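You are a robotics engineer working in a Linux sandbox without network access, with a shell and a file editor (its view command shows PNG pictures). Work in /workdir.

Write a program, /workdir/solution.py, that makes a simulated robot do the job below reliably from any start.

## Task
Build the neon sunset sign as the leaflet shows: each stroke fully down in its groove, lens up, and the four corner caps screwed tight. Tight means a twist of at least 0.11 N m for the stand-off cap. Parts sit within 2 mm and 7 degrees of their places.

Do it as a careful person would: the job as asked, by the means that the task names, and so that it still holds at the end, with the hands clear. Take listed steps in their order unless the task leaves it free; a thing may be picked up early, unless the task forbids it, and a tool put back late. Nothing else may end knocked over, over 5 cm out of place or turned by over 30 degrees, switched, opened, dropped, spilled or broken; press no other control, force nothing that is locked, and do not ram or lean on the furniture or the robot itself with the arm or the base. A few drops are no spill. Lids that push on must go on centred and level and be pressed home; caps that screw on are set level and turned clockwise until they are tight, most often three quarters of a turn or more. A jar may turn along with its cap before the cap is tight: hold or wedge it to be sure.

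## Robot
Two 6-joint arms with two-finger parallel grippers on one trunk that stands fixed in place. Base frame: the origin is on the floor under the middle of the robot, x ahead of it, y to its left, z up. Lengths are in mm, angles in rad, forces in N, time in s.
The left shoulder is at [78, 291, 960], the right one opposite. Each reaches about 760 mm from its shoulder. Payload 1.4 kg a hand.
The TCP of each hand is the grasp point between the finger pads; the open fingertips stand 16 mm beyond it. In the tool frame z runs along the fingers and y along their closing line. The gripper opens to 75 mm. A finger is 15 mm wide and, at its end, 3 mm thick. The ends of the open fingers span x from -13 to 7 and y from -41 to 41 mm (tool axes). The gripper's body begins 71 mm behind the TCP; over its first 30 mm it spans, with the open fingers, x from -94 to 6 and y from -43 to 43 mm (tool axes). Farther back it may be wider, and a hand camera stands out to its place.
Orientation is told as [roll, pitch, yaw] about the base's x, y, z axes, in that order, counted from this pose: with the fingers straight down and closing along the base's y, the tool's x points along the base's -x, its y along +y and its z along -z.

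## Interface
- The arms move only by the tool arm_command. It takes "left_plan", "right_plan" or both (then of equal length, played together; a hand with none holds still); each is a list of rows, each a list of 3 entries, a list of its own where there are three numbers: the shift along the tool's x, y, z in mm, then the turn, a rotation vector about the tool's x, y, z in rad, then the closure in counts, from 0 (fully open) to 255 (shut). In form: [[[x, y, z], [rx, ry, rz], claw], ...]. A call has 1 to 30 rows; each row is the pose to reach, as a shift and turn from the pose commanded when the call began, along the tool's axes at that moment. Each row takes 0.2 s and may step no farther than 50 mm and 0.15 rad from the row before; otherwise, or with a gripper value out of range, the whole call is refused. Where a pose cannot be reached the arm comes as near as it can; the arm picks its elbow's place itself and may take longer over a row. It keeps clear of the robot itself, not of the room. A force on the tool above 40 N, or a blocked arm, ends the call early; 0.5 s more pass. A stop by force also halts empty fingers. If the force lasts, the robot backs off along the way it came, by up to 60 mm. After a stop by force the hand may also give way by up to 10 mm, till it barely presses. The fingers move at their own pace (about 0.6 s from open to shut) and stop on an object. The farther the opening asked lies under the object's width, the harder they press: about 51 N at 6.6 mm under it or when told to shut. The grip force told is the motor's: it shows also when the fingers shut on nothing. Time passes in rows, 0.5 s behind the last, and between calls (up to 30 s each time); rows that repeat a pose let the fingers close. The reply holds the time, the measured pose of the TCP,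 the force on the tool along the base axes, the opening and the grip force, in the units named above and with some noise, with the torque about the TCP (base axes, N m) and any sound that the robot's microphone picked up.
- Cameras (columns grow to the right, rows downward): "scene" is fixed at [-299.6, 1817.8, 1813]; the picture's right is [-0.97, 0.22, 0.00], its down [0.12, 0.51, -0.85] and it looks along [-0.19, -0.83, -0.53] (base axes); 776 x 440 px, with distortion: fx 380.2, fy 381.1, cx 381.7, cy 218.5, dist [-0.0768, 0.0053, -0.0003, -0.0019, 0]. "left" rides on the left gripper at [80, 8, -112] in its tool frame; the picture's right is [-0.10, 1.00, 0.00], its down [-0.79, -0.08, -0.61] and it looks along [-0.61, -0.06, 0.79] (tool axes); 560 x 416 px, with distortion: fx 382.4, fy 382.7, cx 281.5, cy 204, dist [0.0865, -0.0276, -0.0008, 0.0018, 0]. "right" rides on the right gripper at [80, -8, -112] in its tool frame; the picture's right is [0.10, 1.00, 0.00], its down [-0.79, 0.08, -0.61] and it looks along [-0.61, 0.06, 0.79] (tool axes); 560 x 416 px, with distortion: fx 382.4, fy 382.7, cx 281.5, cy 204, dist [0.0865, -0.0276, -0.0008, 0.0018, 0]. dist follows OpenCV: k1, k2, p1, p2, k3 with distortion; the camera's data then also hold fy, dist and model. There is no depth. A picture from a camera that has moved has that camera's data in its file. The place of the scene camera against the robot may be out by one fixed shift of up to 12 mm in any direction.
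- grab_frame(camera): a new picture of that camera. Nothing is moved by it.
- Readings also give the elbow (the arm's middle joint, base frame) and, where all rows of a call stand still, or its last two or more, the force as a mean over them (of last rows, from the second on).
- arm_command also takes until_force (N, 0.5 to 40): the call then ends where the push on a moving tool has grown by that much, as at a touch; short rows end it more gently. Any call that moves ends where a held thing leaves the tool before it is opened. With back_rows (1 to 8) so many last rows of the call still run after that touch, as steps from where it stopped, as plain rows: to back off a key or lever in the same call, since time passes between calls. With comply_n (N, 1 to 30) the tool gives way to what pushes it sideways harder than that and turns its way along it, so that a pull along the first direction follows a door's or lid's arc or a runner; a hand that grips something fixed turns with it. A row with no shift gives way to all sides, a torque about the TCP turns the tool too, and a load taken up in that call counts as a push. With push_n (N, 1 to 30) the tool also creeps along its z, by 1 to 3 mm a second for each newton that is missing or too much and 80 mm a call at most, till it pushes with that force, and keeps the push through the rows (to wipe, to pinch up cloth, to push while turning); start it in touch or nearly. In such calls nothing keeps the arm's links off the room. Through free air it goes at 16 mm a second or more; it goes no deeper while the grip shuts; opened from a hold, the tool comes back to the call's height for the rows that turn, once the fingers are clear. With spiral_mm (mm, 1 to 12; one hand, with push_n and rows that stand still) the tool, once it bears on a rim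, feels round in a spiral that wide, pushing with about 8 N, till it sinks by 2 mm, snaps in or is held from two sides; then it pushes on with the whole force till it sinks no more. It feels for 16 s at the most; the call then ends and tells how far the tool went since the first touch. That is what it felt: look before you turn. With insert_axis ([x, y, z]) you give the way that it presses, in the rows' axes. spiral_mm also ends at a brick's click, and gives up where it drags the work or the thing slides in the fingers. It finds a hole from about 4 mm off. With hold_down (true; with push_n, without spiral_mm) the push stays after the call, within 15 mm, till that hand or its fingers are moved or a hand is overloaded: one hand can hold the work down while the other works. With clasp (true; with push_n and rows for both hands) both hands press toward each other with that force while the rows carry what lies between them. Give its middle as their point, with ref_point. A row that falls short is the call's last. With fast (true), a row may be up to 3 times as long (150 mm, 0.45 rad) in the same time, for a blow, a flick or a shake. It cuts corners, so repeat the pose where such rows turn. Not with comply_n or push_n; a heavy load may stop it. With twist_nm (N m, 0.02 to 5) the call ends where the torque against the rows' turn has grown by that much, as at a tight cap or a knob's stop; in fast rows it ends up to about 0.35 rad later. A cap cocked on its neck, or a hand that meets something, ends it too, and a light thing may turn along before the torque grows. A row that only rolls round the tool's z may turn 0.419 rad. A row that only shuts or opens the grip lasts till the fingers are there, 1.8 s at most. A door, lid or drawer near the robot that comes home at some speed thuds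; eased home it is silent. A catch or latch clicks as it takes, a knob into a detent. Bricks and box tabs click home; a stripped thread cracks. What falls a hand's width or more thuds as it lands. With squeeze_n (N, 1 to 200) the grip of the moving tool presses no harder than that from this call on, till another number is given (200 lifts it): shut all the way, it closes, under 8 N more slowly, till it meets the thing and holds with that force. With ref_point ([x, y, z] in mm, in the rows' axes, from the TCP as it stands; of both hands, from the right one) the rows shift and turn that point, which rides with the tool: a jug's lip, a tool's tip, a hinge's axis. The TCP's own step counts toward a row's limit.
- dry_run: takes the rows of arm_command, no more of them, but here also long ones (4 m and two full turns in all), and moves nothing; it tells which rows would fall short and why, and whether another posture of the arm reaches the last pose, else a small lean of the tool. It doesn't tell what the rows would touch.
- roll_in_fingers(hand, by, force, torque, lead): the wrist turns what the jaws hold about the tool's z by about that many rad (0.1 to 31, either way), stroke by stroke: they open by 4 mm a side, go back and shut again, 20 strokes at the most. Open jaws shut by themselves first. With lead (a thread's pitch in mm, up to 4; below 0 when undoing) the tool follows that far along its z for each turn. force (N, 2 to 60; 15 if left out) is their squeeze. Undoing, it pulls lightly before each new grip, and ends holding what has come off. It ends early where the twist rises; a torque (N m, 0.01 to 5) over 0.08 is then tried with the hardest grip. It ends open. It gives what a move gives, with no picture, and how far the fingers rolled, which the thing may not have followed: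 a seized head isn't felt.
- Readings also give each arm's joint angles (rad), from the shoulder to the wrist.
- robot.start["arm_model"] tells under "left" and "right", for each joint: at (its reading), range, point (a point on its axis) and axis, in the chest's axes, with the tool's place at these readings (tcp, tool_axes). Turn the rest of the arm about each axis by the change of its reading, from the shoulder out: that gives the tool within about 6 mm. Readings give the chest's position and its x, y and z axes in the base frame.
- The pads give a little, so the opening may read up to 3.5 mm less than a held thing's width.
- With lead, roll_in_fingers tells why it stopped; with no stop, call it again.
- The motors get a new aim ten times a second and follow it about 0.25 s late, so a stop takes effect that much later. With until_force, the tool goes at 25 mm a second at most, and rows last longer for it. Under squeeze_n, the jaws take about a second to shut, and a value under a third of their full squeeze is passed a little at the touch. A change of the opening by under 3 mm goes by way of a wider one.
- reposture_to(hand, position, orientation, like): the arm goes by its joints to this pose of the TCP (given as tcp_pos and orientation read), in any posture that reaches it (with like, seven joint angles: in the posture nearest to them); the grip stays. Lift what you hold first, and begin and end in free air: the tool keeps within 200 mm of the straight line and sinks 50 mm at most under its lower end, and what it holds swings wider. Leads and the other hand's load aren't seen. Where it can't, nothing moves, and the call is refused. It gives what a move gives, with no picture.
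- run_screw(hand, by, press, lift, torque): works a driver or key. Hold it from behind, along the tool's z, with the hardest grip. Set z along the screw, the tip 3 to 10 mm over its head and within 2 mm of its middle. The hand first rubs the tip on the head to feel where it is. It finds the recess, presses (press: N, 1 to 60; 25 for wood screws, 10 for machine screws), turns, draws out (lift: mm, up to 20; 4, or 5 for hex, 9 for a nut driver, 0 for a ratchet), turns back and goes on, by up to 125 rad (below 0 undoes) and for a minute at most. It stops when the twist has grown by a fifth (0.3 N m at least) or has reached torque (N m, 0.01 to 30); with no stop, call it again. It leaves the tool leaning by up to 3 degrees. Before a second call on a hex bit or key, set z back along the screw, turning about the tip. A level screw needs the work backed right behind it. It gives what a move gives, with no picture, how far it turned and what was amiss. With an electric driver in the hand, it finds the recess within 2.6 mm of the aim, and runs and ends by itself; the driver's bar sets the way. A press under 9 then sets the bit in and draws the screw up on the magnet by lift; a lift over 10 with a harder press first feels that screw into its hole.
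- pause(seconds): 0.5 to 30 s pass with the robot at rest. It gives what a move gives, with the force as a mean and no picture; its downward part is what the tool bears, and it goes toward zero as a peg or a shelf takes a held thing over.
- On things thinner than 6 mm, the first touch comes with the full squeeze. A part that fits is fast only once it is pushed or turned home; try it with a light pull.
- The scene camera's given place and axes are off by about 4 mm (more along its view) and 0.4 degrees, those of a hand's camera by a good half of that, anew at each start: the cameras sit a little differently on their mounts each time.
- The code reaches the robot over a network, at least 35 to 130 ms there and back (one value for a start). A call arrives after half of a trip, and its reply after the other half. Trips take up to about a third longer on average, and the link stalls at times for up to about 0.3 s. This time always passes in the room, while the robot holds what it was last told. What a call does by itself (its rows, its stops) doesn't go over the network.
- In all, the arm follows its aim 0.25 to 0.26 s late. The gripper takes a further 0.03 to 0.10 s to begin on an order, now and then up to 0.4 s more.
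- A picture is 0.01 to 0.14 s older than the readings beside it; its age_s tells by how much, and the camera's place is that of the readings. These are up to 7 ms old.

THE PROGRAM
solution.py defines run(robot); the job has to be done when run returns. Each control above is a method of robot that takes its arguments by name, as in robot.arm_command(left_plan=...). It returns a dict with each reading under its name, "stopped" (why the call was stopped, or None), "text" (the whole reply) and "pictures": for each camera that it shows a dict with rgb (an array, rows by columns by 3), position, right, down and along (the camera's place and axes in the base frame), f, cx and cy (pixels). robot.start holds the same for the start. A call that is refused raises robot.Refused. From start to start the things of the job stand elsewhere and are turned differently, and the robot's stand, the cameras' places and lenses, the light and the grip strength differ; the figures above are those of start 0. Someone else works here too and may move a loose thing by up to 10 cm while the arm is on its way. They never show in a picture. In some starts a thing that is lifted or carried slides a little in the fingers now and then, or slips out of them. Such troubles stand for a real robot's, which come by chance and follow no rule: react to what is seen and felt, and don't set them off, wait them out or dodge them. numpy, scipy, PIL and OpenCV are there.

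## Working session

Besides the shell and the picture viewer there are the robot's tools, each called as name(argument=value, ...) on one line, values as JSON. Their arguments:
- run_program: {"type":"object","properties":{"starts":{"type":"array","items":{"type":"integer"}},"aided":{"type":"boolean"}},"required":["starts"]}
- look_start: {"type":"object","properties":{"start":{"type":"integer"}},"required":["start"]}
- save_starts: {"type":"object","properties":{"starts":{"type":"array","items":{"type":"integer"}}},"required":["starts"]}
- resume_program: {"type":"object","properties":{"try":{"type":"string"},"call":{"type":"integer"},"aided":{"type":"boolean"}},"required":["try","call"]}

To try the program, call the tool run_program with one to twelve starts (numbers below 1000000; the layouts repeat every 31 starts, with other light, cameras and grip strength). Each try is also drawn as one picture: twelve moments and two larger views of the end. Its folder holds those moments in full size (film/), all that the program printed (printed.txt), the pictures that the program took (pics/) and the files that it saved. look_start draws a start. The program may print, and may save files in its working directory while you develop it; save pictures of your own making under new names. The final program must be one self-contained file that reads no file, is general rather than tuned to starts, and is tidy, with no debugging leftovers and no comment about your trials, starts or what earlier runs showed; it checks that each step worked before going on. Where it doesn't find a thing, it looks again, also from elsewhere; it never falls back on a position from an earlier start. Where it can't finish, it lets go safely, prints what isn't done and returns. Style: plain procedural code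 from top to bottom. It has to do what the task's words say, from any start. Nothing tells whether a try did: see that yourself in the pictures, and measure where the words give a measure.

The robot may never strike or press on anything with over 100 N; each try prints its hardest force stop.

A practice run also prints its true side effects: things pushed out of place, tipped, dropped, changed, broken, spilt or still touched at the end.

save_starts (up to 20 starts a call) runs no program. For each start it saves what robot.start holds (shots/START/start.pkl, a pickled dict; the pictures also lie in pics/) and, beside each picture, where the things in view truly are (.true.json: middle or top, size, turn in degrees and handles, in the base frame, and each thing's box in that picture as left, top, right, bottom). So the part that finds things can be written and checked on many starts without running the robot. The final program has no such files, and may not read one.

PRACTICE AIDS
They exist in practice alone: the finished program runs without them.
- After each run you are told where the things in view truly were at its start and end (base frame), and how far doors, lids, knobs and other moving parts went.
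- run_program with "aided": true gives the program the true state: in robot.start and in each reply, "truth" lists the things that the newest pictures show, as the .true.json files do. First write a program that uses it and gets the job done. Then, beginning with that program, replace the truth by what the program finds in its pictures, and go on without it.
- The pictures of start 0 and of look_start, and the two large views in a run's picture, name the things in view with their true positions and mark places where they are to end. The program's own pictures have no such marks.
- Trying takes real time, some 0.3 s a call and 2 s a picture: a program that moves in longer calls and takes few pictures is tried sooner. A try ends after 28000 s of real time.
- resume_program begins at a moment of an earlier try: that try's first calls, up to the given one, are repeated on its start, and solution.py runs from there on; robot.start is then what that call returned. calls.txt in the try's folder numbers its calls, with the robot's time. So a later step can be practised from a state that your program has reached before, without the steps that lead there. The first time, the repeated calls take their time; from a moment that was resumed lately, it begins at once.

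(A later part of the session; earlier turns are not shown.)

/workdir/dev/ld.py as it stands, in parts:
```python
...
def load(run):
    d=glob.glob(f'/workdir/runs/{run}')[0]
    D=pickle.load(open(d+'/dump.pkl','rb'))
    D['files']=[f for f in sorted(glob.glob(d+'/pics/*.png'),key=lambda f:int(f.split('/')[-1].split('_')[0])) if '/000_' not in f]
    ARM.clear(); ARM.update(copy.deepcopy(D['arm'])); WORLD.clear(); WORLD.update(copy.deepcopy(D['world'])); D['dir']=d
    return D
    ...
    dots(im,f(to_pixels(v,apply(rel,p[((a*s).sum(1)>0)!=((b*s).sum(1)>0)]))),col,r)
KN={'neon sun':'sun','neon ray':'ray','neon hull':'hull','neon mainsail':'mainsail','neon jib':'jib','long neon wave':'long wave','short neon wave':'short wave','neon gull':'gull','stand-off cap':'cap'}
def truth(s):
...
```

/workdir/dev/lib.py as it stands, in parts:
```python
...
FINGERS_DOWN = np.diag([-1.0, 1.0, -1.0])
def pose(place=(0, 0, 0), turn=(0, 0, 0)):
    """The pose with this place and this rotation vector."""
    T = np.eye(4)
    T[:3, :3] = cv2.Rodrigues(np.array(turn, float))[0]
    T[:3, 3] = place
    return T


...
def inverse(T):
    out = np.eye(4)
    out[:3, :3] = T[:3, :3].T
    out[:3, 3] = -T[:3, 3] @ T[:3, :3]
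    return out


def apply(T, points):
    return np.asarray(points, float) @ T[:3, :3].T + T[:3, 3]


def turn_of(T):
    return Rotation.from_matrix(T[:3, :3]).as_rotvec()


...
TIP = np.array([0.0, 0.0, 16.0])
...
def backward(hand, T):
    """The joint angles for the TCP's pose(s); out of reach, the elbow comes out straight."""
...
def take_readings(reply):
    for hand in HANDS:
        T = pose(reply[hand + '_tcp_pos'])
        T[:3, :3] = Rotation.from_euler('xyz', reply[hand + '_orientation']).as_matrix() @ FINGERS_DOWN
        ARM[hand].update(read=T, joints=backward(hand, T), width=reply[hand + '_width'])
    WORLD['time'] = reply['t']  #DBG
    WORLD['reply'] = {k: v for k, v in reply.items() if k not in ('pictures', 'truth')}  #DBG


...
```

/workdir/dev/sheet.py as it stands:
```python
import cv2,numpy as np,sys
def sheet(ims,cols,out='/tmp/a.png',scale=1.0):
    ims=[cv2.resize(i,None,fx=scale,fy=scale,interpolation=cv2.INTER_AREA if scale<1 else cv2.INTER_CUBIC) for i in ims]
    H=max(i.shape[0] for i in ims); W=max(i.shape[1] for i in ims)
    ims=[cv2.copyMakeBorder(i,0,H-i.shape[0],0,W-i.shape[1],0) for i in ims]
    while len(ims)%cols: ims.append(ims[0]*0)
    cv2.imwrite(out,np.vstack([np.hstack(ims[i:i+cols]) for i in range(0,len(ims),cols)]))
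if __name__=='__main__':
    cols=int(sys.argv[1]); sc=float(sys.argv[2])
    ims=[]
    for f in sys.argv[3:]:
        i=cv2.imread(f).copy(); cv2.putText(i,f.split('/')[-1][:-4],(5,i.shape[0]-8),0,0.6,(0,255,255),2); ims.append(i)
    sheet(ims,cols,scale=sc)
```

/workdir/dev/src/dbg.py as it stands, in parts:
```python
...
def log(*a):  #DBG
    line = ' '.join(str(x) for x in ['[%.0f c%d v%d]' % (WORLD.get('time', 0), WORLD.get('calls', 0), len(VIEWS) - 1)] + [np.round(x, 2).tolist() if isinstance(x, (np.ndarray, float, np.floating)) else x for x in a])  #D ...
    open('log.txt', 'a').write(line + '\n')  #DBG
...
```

```bash
cd /workdir/dev; python - <<'E'
from ld import *
D=load('014_start9')
T=D['trace']
def rd(r,h):
    Tr=pose(r[h+'_tcp_pos']); Tr[:3,:3]=Rotation.from_euler('xyz',r[h+'_orientation']).as_matrix()@FINGERS_DOWN; return Tr
n=0
for i,(tag,r,aims) in enumerate(T):
    if tag=='roll' and n<2: n+=1; print(r['text'].replace('\n',' | ')[:900]); print([k for k in r if not k.startswith(('left','right','chest'))])
    if 602<r['t']<645:
        h='left'; Tr=rd(r,h); print(tag,r['t'],'aim',apply(aims[h],TIP).round(1),'read',apply(Tr,TIP).round(1),'elbow %.2f'%backward(h,Tr)[2],np.degrees(turn_of(Tr@inverse(aims[h]))).round(1),r[h+'_width'],r[h+'_force'])
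E
cd ../runs;  grep -v -e settle -e 'board [lr]' -e errors -e things -e refit 014_start25/log.txt | sed -e 's/, / /g' -e "s/'stand-off cap' //" -e 's/\.0\b//g' | cut -c1-170 | awk '{ $2=""; print }' | grep -e CAP -e CPECK -e ROLL -e TEXT -e TURN | head -50
```

```text
t: 182.1 | left_tcp_pos: [358.7, 180.2, 787.4] | left_orientation: [-0.037, -0.002, -2.555] | left_force: [1.0, -0.4, -0.5] | left_mean force: [0.45, -0.38, -0.15] | left_wrist_torque: [-0.02, 0.01, 0.0] | left_width: 74.9 | left_grasp_force: 0.1 | left_joint angles: [0.511, 0.408, 0.0, 2.168, 0.599, 1.587, -2.044] | left_elbow: [167.3, 237.8, 1201.9] | right_tcp_pos: [242.5, -373.7, 945.6] | right_orientation: [0.026, -0.112, -0.506] | right_force: [0.6, -0.5, -0.2] | right_mean force: [0.14, 0.08, -0.01] | right_wrist_torque: [-0.03, -0.03, 0.0] | right_width: 0.1 | right_grasp_force: 41.7 | right_joint angles: [-0.417, -0.22, 0.0, 2.143, 1.105, 1.555, 0.089] | right_elbow: [24.6, -286.7, 1216.6] | chest position: [-0.1, 0.0, 960.2] | chest axes: [[1.0, 0.0, 0.0], [0.0, 1.0, 0.0], [0.0, 0.0, 1.0]] | fingers rolled: 2.129 | strokes: 4
['stopped', 'text', 't', 'fingers rolled', 'strokes']
t: 253.2 | left_tcp_pos: [361.2, 180.4, 789.9] | left_orientation: [-0.033, 0.017, -2.31] | left_force: [1.0, -0.3, 0.9] | left_mean force: [-0.62, -0.07, 0.06] | left_wrist_torque: [-0.02, -0.02, 0.03] | left_width: 74.9 | left_grasp_force: 0.0 | left_joint angles: [0.524, 0.436, 0.0, 2.114, 0.62, 1.595, -1.787] | left_elbow: [175.9, 235.6, 1199.2] | right_tcp_pos: [242.2, -373.8, 945.7] | right_orientation: [0.025, -0.11, -0.508] | right_force: [-0.1, -0.2, -0.1] | right_mean force: [0.2, 0.02, -0.13] | right_wrist_torque: [-0.01, -0.02, 0.0] | right_width: 0.1 | right_grasp_force: 41.7 | right_joint angles: [-0.417, -0.22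, 0.0, 2.143, 1.107, 1.555, 0.089] | right_elbow: [24.6, -286.7, 1216.6] | chest position: [-0.1, 0.0, 960.2] | chest axes: [[1.0, 0.0, 0.0], [0.0, 1.0, 0.0], [0.0, 0.0, 1.0]] | fingers rolled: 0.628 | strokes: 3
['stopped', 'text', 't', 'fingers rolled', 'strokes']
drive 602.7 aim [567.1 213.1 784.5] read [566.5 211.5 783.3] elbow 0.43 [-0.2  0.1 -0. ] 21.5 [-2.8, 0.3, -0.4]
drive 603.9 aim [567.2 213.1 780.5] read [566.  211.5 779.6] elbow 0.46 [-0.1  0.1 -0. ] 21.5 [-1.0, 0.9, -2.4]
drive 605.0 aim [567.2 213.  776.5] read [565.9 211.6 779.3] elbow 0.47 [-0.1  0.1 -0. ] 21.5 [-0.7, -0.6, 0.7]
drive 607.7 aim [570.8 208.6 776.5] read [574.9 207.6 784.6] elbow 0.48 [-0.5 -1.4  0.7] 22.0 [2.6, -0.1, 0.9]
drive 608.9 aim [574.9 207.6 784.6] read [569.7 208.  779.5] elbow 0.51 [ 0.2  1.1 -0. ] 22.0 [-4.4, 0.5, -2.6]
drive 609.9 aim [574.9 207.6 784.6] read [573.7 207.7 784. ] elbow 0.46 [0.1 0.4 0. ] 31.8 [0.9, -0.3, 0.0]
drive 612.2 aim [570.3 215.8 784.6] read [569.9 213.3 785.7] elbow 0.46 [-0.1  0.2 -0.3] 31.8 [-6.3, 0.2, 1.0]
drive 613.4 aim [566.7 214.3 783.5] read [565.9 213.7 780.1] elbow 0.51 [ 0.4  0.2 -0.2] 31.8 [1.2, -0.6, 0.1]
drive 614.5 aim [566.7 212.4 787.5] read [567.9 211.8 788.4] elbow 0.44 [ 0.3 -0.1 -0.1] 31.8 [-0.7, -0.4, 0.6]
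drive 615.9 aim [566.7 212.4 787.5] read [566.6 211.8 788.3] elbow 0.46 [0.3 0.1 0. ] 21.4 [-1.2, -0.1, 0.0]
drive 618.7 aim [569.9 208.7 786.6] read [569.4 208.3 786.6] elbow 0.37 [-0.   0.2  0.5] 21.4 [-5.9, 2.4, 1.0]
drive 619.9 aim [569.4 208.3 786.6] read [569.9 207.7 787.4] elbow 0.40 [-0.1 -0.3  0.1] 21.4 [-1.0, 0.2, 0.6]
drive 620.9 aim [569.4 208.3 786.6] read [570.4 207.4 788.1] elbow 0.34 [-0.  -0.2  0.1] 32.6 [0.6, 0.1, 0.4]
drive 623.1 aim [566.8 211.7 786.5] read [567.2 207.6 786. ] elbow 0.46 [-0.3 -0.  -0.4] 32.6 [7.2, -2.1, 0.1]
drive 624.3 aim [565.6 215.3 787. ] read [566.6 212.  787.1] elbow 0.45 [-0.3 -0.1 -0.6] 32.6 [0.2, 0.4, 0.0]
drive 625.4 aim [564.9 214.9 786.5] read [563.3 213.2 784.7] elbow 0.50 [-0.1  0.4 -0.6] 32.6 [-1.7, 0.7, -0.5]
drive 627.1 aim [564.9 214.9 786.5] read [566.1 212.8 786.7] elbow 0.50 [-0.4 -0.2 -0.1] 21.3 [-8.2, 0.6, -0.2]
drive 629.6 aim [571.2 211.5 785.6] read [566.7 210.3 783.5] elbow 0.37 [-0.4  1.3  0.6] 21.3 [-3.5, -0.7, -0.3]
drive 630.8 aim [566.7 210.3 783.5] read [571.5 208.4 788.7] elbow 0.44 [-0.4 -1.6  0.1] 21.3 [0.2, -0.2, 2.6]
drive 632.1 aim [566.7 210.3 783.5] read [569.7 208.6 786.1] elbow 0.34 [-0.3 -0.7  0. ] 32.2 [0.8, -0.4, 0.1]
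drive 634.3 aim [563.6 210.6 783.3] read [561.4 207.8 779.5] elbow 0.51 [-0.1  0.6 -0.2] 32.2 [5.2, -1.3, -1.0]
drive 635.4 aim [567.7 214.  786.8] read [568.8 211.8 788. ] elbow 0.45 [-0.2  0.  -0.3] 32.2 [2.1, -0.5, -0.2]
drive 636.6 aim [565.  213.9 782.7] read [564.6 211.8 781.3] elbow 0.50 [-0.1  0.3 -0.1] 32.2 [0.2, -0.7, 0.3]
drive 639.2 aim [565.  213.9 782.7] read [566.1 212.5 782.8] elbow 0.48 [-0.2  0.1  0.2] 21.9 [5.3, -1.0, 0.2]
drive 642.1 aim [570.4 210.8 781.8] read [566.9 210.8 780.9] elbow 0.41 [-0.   1.1  0.6] 21.8 [-6.1, 1.3, -0.2]
drive 643.8 aim [566.9 210.8 780.9] read [568.7 208.2 782.1] elbow 0.42 [-0.1 -0.6 -0.2] 21.8 [-6.7, 1.9, -0.2]
drive 644.6 aim [566.9 210.8 780.9] read [568.7 209.6 782.6] elbow 0.41 [-0.2 -0.5  0. ] 31.9 [-1.5, 0.3, 1.2]
[94  v29] CAP 0 [328.05 193.62 770] left 0 [224.58 -126.71]
[118  v34] CPECK [0.5 0.4 12 -0.2 0 28.6] [0.7 0.4 11.4 -0.3 0 28.6] [0.7 0.4 11.4 -0.3 0 28.6] ('short neon wave' [458 301 748] 123 0 [740 755])
[124  v35] CPECK [-0.7 -0.2 11.7 0.2 -0 28.5] [-0.2 0.1 11 0.2 -0 28.6] [-0.2 0.1 11 0.2 -0 28.6] ('short neon wave' [458 301 748] 123 0 [740 755])
[129  v36] CPECK [0.3 0.5 11.7 0 -0.1 28.6] [0.6 0.9 11.3 0.1 -0 28.7] [0.6 0.9 11.3 0.1 -0 28.7] ('short neon wave' [458 301 748] 123 0 [740 755])
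[135  v37] CPECK [-1.2 0.8 12.1 0 -0.1 28.7] [0.6 0.7 11.7 -0.4 0.1 28.8] [0.6 0.7 11.7 -0.4 0.1 28.8] ('short neon wave' [458 301 748] 123 0 [740 755])
[141  v38] CPECK [0.6 0.3 12.2 0.1 -0.1 28.8] [0.5 -0.2 11.5 0.1 -0.1 28.8] [0.5 -0.2 11.5 0.1 -0.1 28.8] ('short neon wave' [458 301 748] 123 0 [740 755])
[145  v39] CPECK [0 0.9 12 0.3 -0.2 28.6] [1.4 0 11.7 -0.1 -0.1 28.6] [1.4 0 11.7 -0.1 -0.1 28.6] ('short neon wave' [458 301 748] 123 0 [740 755])
[207  v39] TEXT fingers rolled: 2.304 strokes: 4
[207  v40] ROLL None [8.9 0.1 4.8 0 -0.8 -123.2] 74.8 ([270 124 747] 97 0 [740 754])
[285  v40] TEXT fingers rolled: 0.052 strokes: 3
[285  v41] ROLL None [8.3 -4.4 3.6 -0.4 -0.9 -124.3] 74.8 ([270 124 747] 97 0 [740 754])
[290  v41] TEXT fingers rolled: 0 strokes: 0 stopped: the grip shut on nothing
[290  v42] ROLL the grip shut on nothing [4.6 -1.7 3.3 0.4 -1.4 -124] 6.2 ([270 124 747] 97 0 [740 754])
[292  v43] CAPPED ([270 124 747] 97 0 [740 754])
[292  v43] CAP 1 [332.38 -112.52 770.78] right 0 [272.53 121.64]
[326  v48] CPECK [0.2 -0.7 9.6 0.1 0.1 28.6] [-0 -1.1 8.5 0.1 0.1 28.6] [0.1 -0.3 3.9 0 -0.2 28.6] ([329 -115 782] -3 0 [775 789])
[390  v48] TEXT fingers rolled: 2.129 strokes: 4
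[390  v49] ROLL None [0.5 -0.9 -1.9 -0.1 -0.7 -120.8] 75 ([328 -115 782] -123 0 [775 789])
[465  v49] TEXT fingers rolled: 0.052 strokes: 3
[465  v50] ROLL None [-8.1 -6.9 -0.2 2.4 -1.4 -121.9] 74.9 ([330 -115 782] -123 0 [775 789])
[490  v50] TEXT fingers rolled: 0 strokes: 0 stopped: the grip shut on nothing
[490  v51] ROLL the grip shut on nothing [4.2 -14 -2.1 0.4 -0.7 -123.2] 0.4 ([331 -113 782] -97 0 [775 789])
[492  v52] CAPPED ([331 -113 782] -97 0 [775 789])
[492  v52] CAP 2 [537.21 192.47 770.42] left 8 [553.38 245.62]
[515  v57] CPECK [0.4 -0.5 11 0 0 28.4] [0 -0.3 10 -0.1 0.1 28.4] [0 -0.3 10 -0.1 0.1 28.4] ('short neon wave' [458 301 748] 123 0 [740 755])
[521  v58] CPECK [-1.2 -1.5 9.8 0.1 -0 28.5] [-0.5 -0.7 10.1 -0 0.1 28.6] [-0.5 -0.7 10.1 -0 0.1 28.6] ('short neon wave' [458 301 748] 123 0 [740 755])
[526  v59] CPECK [-0.4 -0.3 12.5 0 0 28.6] [2.1 0.2 10.1 -0.5 0.1 28.7] [2.1 0.2 10.1 -0.5 0.1 28.7] ('short neon wave' [458 301 748] 123 0 [740 755])
[532  v60] CPECK [-0.1 -0.3 12.3 0.2 -0 28.8] [0.1 0.3 9.6 0.1 -0 28.8] [0.1 0.3 9.6 0.1 -0 28.8] ('short neon wave' [458 301 748] 123 0 [740 755])
[536  v61] CPECK [1.3 0.3 12.3 -0 0.2 28.8] [2 0.1 10.1 -0.2 0.2 28.9] [2 0.1 10.1 -0.2 0.2 28.9] ('short neon wave' [458 301 748] 123 0 [740 755])
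[542  v62] CPECK [-0.8 -1 14.7 -0.3 0.1 28.6] [0.8 -1.6 11.1 -0.7 0.2 28.7] [0.8 -1.6 11.1 -0.7 0.2 28.7] ('short neon wave' [458 301 748] 123 0 [740 755])
[545  v63] TURN 0 True [-0.9 1.8 6 -0.2 0.3 -28.2] [8.6 -2.1 -0.2] [0.07 0.13 0.12] 21.9 22.5 ([536 194 782] -145 0 [775 789])
[555  v64] TURN 1 True [-0.5 0.4 4.8 0.4 -0.2 -27.7] [-3.7 1 1.4] [-0.05 0.02 0.06] 22.1 18.6 ([536 193 782] 157 0 [775 789])
[566  v65] TURN 2 True [-0.6 -0.1 4.7 0.5 -0 -28] [-10 2.1 1] [0 -0.14 -0.06] 22 19 ([536 193 782] 98 0 [775 789])
[577  v66] TURN 3 True [0.1 -1 5.2 0.5 0.2 -27.8] [-7.6 1.4 -0.5] [0.02 -0.09 0.05] 22 18.7 ([537 192 782] 41 0 [775 789])
[588  v67] TURN 4 True [0.8 -1.5 6.9 -0.1 -0 -27.3] [3.8 -0.1 0.2] [0.05 0.07 0.07] 22.2 18.8 ([537 192 781] -15 0 [774 788])
[600  v68] TURN 5 True [0.4 -1.2 6.8 0.6 -0 -27.7] [-6.1 0.9 -0.1] [0 -0.02 0.02] 22.4 18.2 ([537 191 781] -71 0 [774 788])
[610  v69] TURN 6 True [-0.1 -0.9 4.7 0.6 -0.1 -27.4] [-0.5 0.4 -0.1] [-0.04 -0.01 0.08] 22.5 19.4 ([537 191 781] -127 0 [774 788])
[621  v70] TURN 7 True [1.7 -2.5 7.1 0.2 0.4 -27.2] [3 -1.3 0] [0 -0.02 -0.01] 21.7 17.6 ([537 191 781] -178 0 [774 788])
[632  v71] TURN 8 True [0.3 0.5 5.8 0.5 -0.2 -27.7] [9.4 -3.6 0.2] [-0.02 0.2 0.12] 21.7 19.6 ([537 191 781] 126 0 [774 788])
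[643  v72] TURN 9 True [0.6 -2.1 6.5 -0.3 0.3 -27.6] [4.1 -0.8 0.3] [0.02 -0.05 0.08] 21.6 19 ([537 191 781] 68 0 [774 788])
[653  v73] TURN 10 True [2.1 -1.7 6.5 0 -0 -27.6] [2.6 -1.6 2.9] [-0.02 -0.07 0.02] 22.3 19.4 ([537 191 781] 12 0 [774 788])
[665  v74] TURN 11 True [0.1 -1.4 4.7 0.2 0.2 -27.6] [-3.6 -0.2 -0.5] [0.03 -0.13 0.07] 21.9 19.3 ([537 191 780] -45 0 [773 787])
[675  v75] CAPPED ('short neon wave' [458 301 748] 123 0 [740 755])
[675  v75] CAP 3 [540.89 -111.03 769.61] right 8 [316.13 -201.71]
[696  v80] CPECK [-0.4 0.7 9.8 0.2 -0.1 28.6] [-0.2 0.1 6.9 0.1 -0.1 28.6] [0.3 0.3 3.9 -0 -0 28.7] ('neon ray' [469 -196 748] 100 0 [740 755])
[699  v81] TURN 0 True [1.2 -0.3 4.2 -0.4 -0 -27.8] [7 2.6 2.2] [-0.11 -0.02 0.07] 22.3 22.1 ('neon ray' [469 -196 748] 100 0 [740 755])
[710  v82] TURN 1 True [1.7 0.2 4.3 -0.4 0.4 -27.7] [5.9 1.5 1.1] [0.01 -0.03 0.02] 22.5 18.6 ('neon ray' [469 -196 748] 100 0 [740 755])
[720  v83] TURN 2 True [1.8 -0.4 4.7 -0.7 0.5 -28] [5.2 1.7 1.5] [0.06 -0.02 0.03] 22.1 18.4 ('neon ray' [469 -196 748] 100 0 [740 755])
[730  v84] TURN 3 True [1.8 -0.1 3.1 -0.6 0.4 -28] [4.6 1.3 -0.1] [0.08 0.04 0.07] 21.9 19.9 ('neon ray' [469 -196 748] 100 0 [740 755])
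[741  v85] TURN 4 True [2.4 0.3 4.3 0.1 0.2 -27.6] [-1.7 -0.7 0.9] [0.06 -0.1 0.06] 21.7 18.9 ('neon ray' [469 -196 748] 100 0 [740 755])
```

```bash
cd /workdir/dev; cat > t18.py <<'E'
import re,ast,sys,numpy as np
for run in sys.argv[1:]:
    for l in open(f'../runs/{run}/log.txt'):
        v=re.search(r' v(\d+)\]',l).group(1)
        if 'PLAN' in l and 'NO' not in l: print(l.split('] ',1)[1].strip())
        if 'PECK' in l:
            a=[np.array(ast.literal_eval(x)) for x in re.findall(r'\[[-\d., ]+\]',l.split('PECK')[1])]
            t=ast.literal_eval(l[l.index('('):]) if '(' in l else None
            f=lambda x:' '.join('%4.1f'%y for y in x)
            print('  v%s'%v,'ab',f(a[1][:3]),'| 1st',f(a[2][2:3]),'| end',f(a[3][[0,1,2,5]]),'|',t and (t[3],int(t[4][0])-766,int(t[4][1])-781))
        if 'SLIDE' in l:
            a=ast.literal_eval(l[l.rindex('['):]); print('(%.1f %.1f %.1f)'%tuple(a[:3]),end='')
        if 'SLID ' in l or 'RESULT' in l:
            t=ast.literal_eval(l[l.index('('):]) if '(' in l else None; print('  ->' if 'SLID' in l else '  RES',t and (t[3],int(t[4][0])-766,int(t[4][1])-781))
E
python t18.py 014_start24
```

```text
PLAN 0 sun left 0.92 [625.27, 350.69] tilt 22.0 8.0
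  v34 ab -1.7  1.6  4.8 | 1st  4.5 | end -1.6  1.9  4.5 -0.4 | (1, 3, 5)
  v35 ab -0.5 -0.3  4.6 | 1st  4.4 | end -0.5 -0.3  4.4  0.0 | (1, 3, 5)
  v36 ab  2.3  0.6  6.7 | 1st  5.6 | end  2.3  0.1  5.6  0.1 | (1, 5, 6)
  v37 ab  0.2  0.8  6.4 | 1st  5.9 | end  0.1  0.8  5.9 -0.0 | (1, 5, 6)
  v38 ab -0.2  0.4  6.4 | 1st  5.4 | end -1.0  1.1  5.4 -0.2 | (1, 5, 6)
  v39 ab  0.0  1.5  8.6 | 1st  5.0 | end -0.7  1.2  5.0  0.2 | (1, 4, 6)
  v40 ab -0.4  0.3  7.0 | 1st  5.6 | end  0.7  0.9  5.6  0.1 | (1, 4, 6)
  v41 ab -1.2  1.1  6.0 | 1st  5.6 | end -0.8  0.9  5.6  0.2 | (1, 4, 6)
  v42 ab  1.9  1.2  9.7 | 1st  5.8 | end  1.9  1.1  5.8 -0.2 | (1, 5, 6)
  RES (0, 5, 5)
PLAN 1 ray left 0.19 [433.98, 86.51] tilt 8.0 8.0
  v48 ab  1.0 -1.2  5.4 | 1st  5.2 | end  0.7 -1.0  5.2  0.2 | (0, 5, 5)
  v49 ab -0.3  0.8  5.5 | 1st  4.5 | end -0.1  1.3  4.5 -0.2 | (1, 4, 5)
  v50 ab  0.4  0.7  5.0 | 1st  4.6 | end -0.8  1.3  4.6 -0.1 | (1, 4, 4)
  v51 ab -3.6 -1.8  6.3 | 1st  5.8 | end -3.4 -1.2  5.8  0.2 | (0, 5, 6)
  v52 ab -0.1  2.6  9.8 | 1st  5.5 | end  0.4  3.1  5.5  0.1 | (0, 5, 5)
  v53 ab  0.4  0.5  6.9 | 1st  3.8 | end  1.2  0.0  3.8 -0.3 | (0, 3, 4)
  v54 ab  2.0 -0.9  6.1 | 1st  5.8 | end  2.2 -0.8  5.8  0.1 | (0, 5, 5)
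  v55 ab  2.4  1.4  7.7 | 1st  5.3 | end  0.7  3.6  5.3 -0.1 | (0, 5, 5)
  v56 ab  0.4 -0.5  5.4 | 1st  4.5 | end  0.3 -0.3  4.5  0.1 | (0, 4, 4)
  RES (0, 0, 0)
PLAN 2 ray right 0.29 [509.53, -333.75] tilt 15.0 8.0
  v62 ab  1.1  0.5  4.4 | 1st  4.1 | end  1.0  0.8  4.1 -0.1 | (0, 4, 5)
(0.9 0.3 4.0)(0.7 0.1 4.0)(0.5 -0.2 4.0)(-0.0 -0.4 2.4)(-0.1 -0.5 2.2)(-0.7 -1.0 2.4)(-0.8 -1.0 2.4)(-0.9 -1.2 2.3)(-0.9 -1.2 2.6)  -> (1, 2, 3)
  v64 ab -6.9 -6.6  6.5 | 1st  4.9 | end -6.9 -6.0  4.9 -0.5 | (0, 5, 5)
(-6.7 -5.6 5.0)(-7.0 -4.6 4.6)(-5.4 -4.6 4.8)(-5.1 -4.3 4.7)(-4.2 -4.1 4.6)(-2.3 -3.8 4.8)(-0.3 -3.1 5.4)(-0.5 -3.7 4.5)(0.5 -2.5 5.1)  -> (0, 5, 5)
  v66 ab -3.0 -1.0  5.1 | 1st  4.9 | end -1.3 -0.8  4.9 -0.1 | (1, 5, 6)
(-1.1 -0.6 5.1)(-1.1 0.7 4.9)(-0.8 0.8 4.5)(0.8 1.0 4.7)(1.0 0.9 5.0)(1.4 1.1 5.0)(3.7 1.4 4.8)(5.2 2.0 4.6)(6.6 2.2 4.5)  -> (1, 5, 5)
  v68 ab  2.1  3.0  5.0 | 1st  4.6 | end  1.7  3.0  4.6 -0.0 | (1, 4, 5)
(1.6 0.8 4.3)(1.5 2.1 4.6)(1.5 0.9 4.6)(1.3 0.7 4.4)(1.2 0.4 4.4)(1.4 0.2 4.5)(1.3 0.0 4.4)(1.3 -0.0 4.4)(1.0 -0.1 4.4)  -> (2, 4, 5)
  RES (10, 0, 6)
PLAN 5 ray right 0.13 [407.26, -408.2] tilt 8.0 8.0
  v75 ab  1.1 -0.8  4.5 | 1st  4.1 | end  1.3 -0.8  4.1  0.1 | (1, 5, 5)
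  v76 ab  0.5 -0.2  6.1 | 1st  2.1 | end  0.1  0.2  1.4  0.0 | (0, 2, 3)
  v77 ab  0.1 -0.1  5.7 | 1st  5.2 | end -0.2 -1.0  5.2  0.0 | (0, 6, 6)
  v78 ab  0.2  0.1  4.9 | 1st  3.9 | end  0.8 -0.1  3.9  0.1 | (0, 4, 4)
  v79 ab  1.7  0.4  7.6 | 1st  5.2 | end  1.1 -1.8  5.2  0.1 | (1, 5, 6)
  v80 ab -0.7 -0.0  7.7 | 1st  7.5 | end  0.5 -2.7  7.5 -0.1 | (1, 8, 8)
  v81 ab  0.1 -0.8  7.5 | 1st  3.8 | end -0.4 -0.7  3.8 -0.2 | (0, 5, 5)
  v82 ab -0.5 -1.3  6.0 | 1st  3.8 | end -0.6 -0.1  3.8 -0.2 | (0, 4, 4)
  v83 ab -0.6 -1.3  5.3 | 1st  4.5 | end -0.8 -1.3  4.5  0.2 | (1, 5, 5)
  RES (53, 1, 1)
PLAN 6 hull right 2.04 [719.39, -482.73] tilt 46.0 8.0
  v89 ab -0.8  0.7  5.8 | 1st  5.2 | end -0.3  0.7  5.2  0.2 | (0, 5, 6)
  v90 ab -1.0 -0.0  5.5 | 1st  5.0 | end -1.0  0.3  5.0 -0.1 | (1, 5, 5)
  v91 ab  0.2  1.1  8.6 | 1st  4.7 | end  1.3  1.3  4.7 -0.2 | (1, 4, 5)
  v92 ab  0.3  0.2  6.2 | 1st  5.6 | end  0.1  1.4  5.6  0.1 | (1, 5, 6)
  v93 ab -0.1  0.3  7.6 | 1st  4.6 | end  0.4  1.6  4.6  0.1 | (1, 5, 6)
  v94 ab -0.5 -0.7  5.8 | 1st  5.2 | end -1.8 -1.1  5.2  0.2 | (1, 4, 6)
  v95 ab  0.5 -0.3  7.0 | 1st  3.9 | end  0.5  0.5  3.9  0.1 | (1, 4, 4)
  v96 ab  1.2  0.1  6.5 | 1st  5.0 | end  1.4  0.4  5.0  0.0 | (1, 4, 5)
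  v97 ab -1.8  0.3  7.8 | 1st  5.0 | end -1.8  0.3  5.0 -0.2 | (1, 5, 5)
  RES (5, 3, 6)
PLAN 8 jib right 0.13 [408.56, -482.86] tilt 8.0 8.0
  v103 ab  0.7  3.2  4.7 | 1st  4.5 | end  0.8  3.2  4.5  0.2 | (1, 5, 6)
(0.7 3.1 4.7)(0.8 3.1 4.4)(0.9 3.0 4.7)(0.7 3.0 4.8)(0.6 2.9 5.0)(-0.3 2.9 5.0)(-1.6 2.4 5.1)(-0.7 2.6 4.9)(-0.5 2.7 5.2)  -> (2, 5, 7)
  v105 ab -1.1 -3.6  6.4 | 1st  4.4 | end -0.9 -4.1  4.4 -0.5 | (0, 5, 6)
(-0.9 -4.1 4.2)(-0.6 -3.9 4.1)(-0.2 -3.6 4.2)(0.1 -2.8 4.1)(0.2 -2.6 3.9)(0.4 -1.3 4.1)(0.5 -1.2 4.2)(0.8 -1.0 4.1)(1.1 -0.0 3.5)  -> (1, 4, 5)
  v107 ab  3.0  0.7  4.9 | 1st  4.8 | end  2.6  0.5  4.8  0.1 | (1, 5, 6)
(2.2 0.6 4.8)(1.2 0.4 5.0)(1.3 0.4 4.9)(1.0 0.3 4.9)(0.8 0.2 4.9)(-0.8 -0.4 4.6)(-2.4 -0.3 4.8)(-2.5 -0.5 4.6)(-2.5 -0.5 4.7)  -> (1, 5, 6)
  v109 ab  3.8  2.4  7.1 | 1st  4.2 | end  3.3  2.7  4.2 -0.2 | (1, 5, 6)
(3.2 2.7 4.2)(1.9 2.8 4.8)(2.4 2.7 4.5)(1.8 2.4 4.5)(1.1 2.2 4.6)(0.9 2.2 4.8)(0.8 2.0 4.7)(0.8 2.1 5.3)(0.6 1.9 4.9)  -> (1, 5, 7)
  RES (0, 5, 5)
PLAN 9 long wave left 0.15 [480.73, 157.31] tilt 8.0 8.0
  v116 ab  0.3  0.1  4.5 | 1st  3.9 | end  0.7 -0.3  3.9  0.1 | (0, 4, 4)
  v117 ab -2.7  0.3  8.2 | 1st  4.9 | end -3.0 -0.1  4.9 -0.3 | (1, 5, 6)
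  v118 ab -0.5  1.2  5.3 | 1st  5.3 | end -0.2  0.7  5.3  0.0 | (0, 5, 5)
  v119 ab -1.7 -0.2  7.1 | 1st  5.2 | end -1.7 -1.1  5.2  0.1 | (1, 5, 6)
  v120 ab  1.5  1.9  5.4 | 1st  5.0 | end  2.0  1.1  5.0  0.1 | (0, 5, 5)
  v121 ab -2.7 -2.1  8.8 | 1st  5.0 | end -1.6 -1.2  5.0 -0.0 | (1, 5, 6)
  v122 ab  1.7  0.0  4.2 | 1st  3.7 | end  1.5 -0.0  3.7  0.0 | (0, 4, 4)
  v123 ab -0.4 -0.6  8.1 | 1st  4.5 | end -1.3  0.1  4.5 -0.2 | (0, 4, 5)
  v124 ab -1.0  0.3  6.1 | 1st  5.3 | end -1.6 -1.1  5.3  0.3 | (1, 5, 6)
  RES (2, 3, 6)
```

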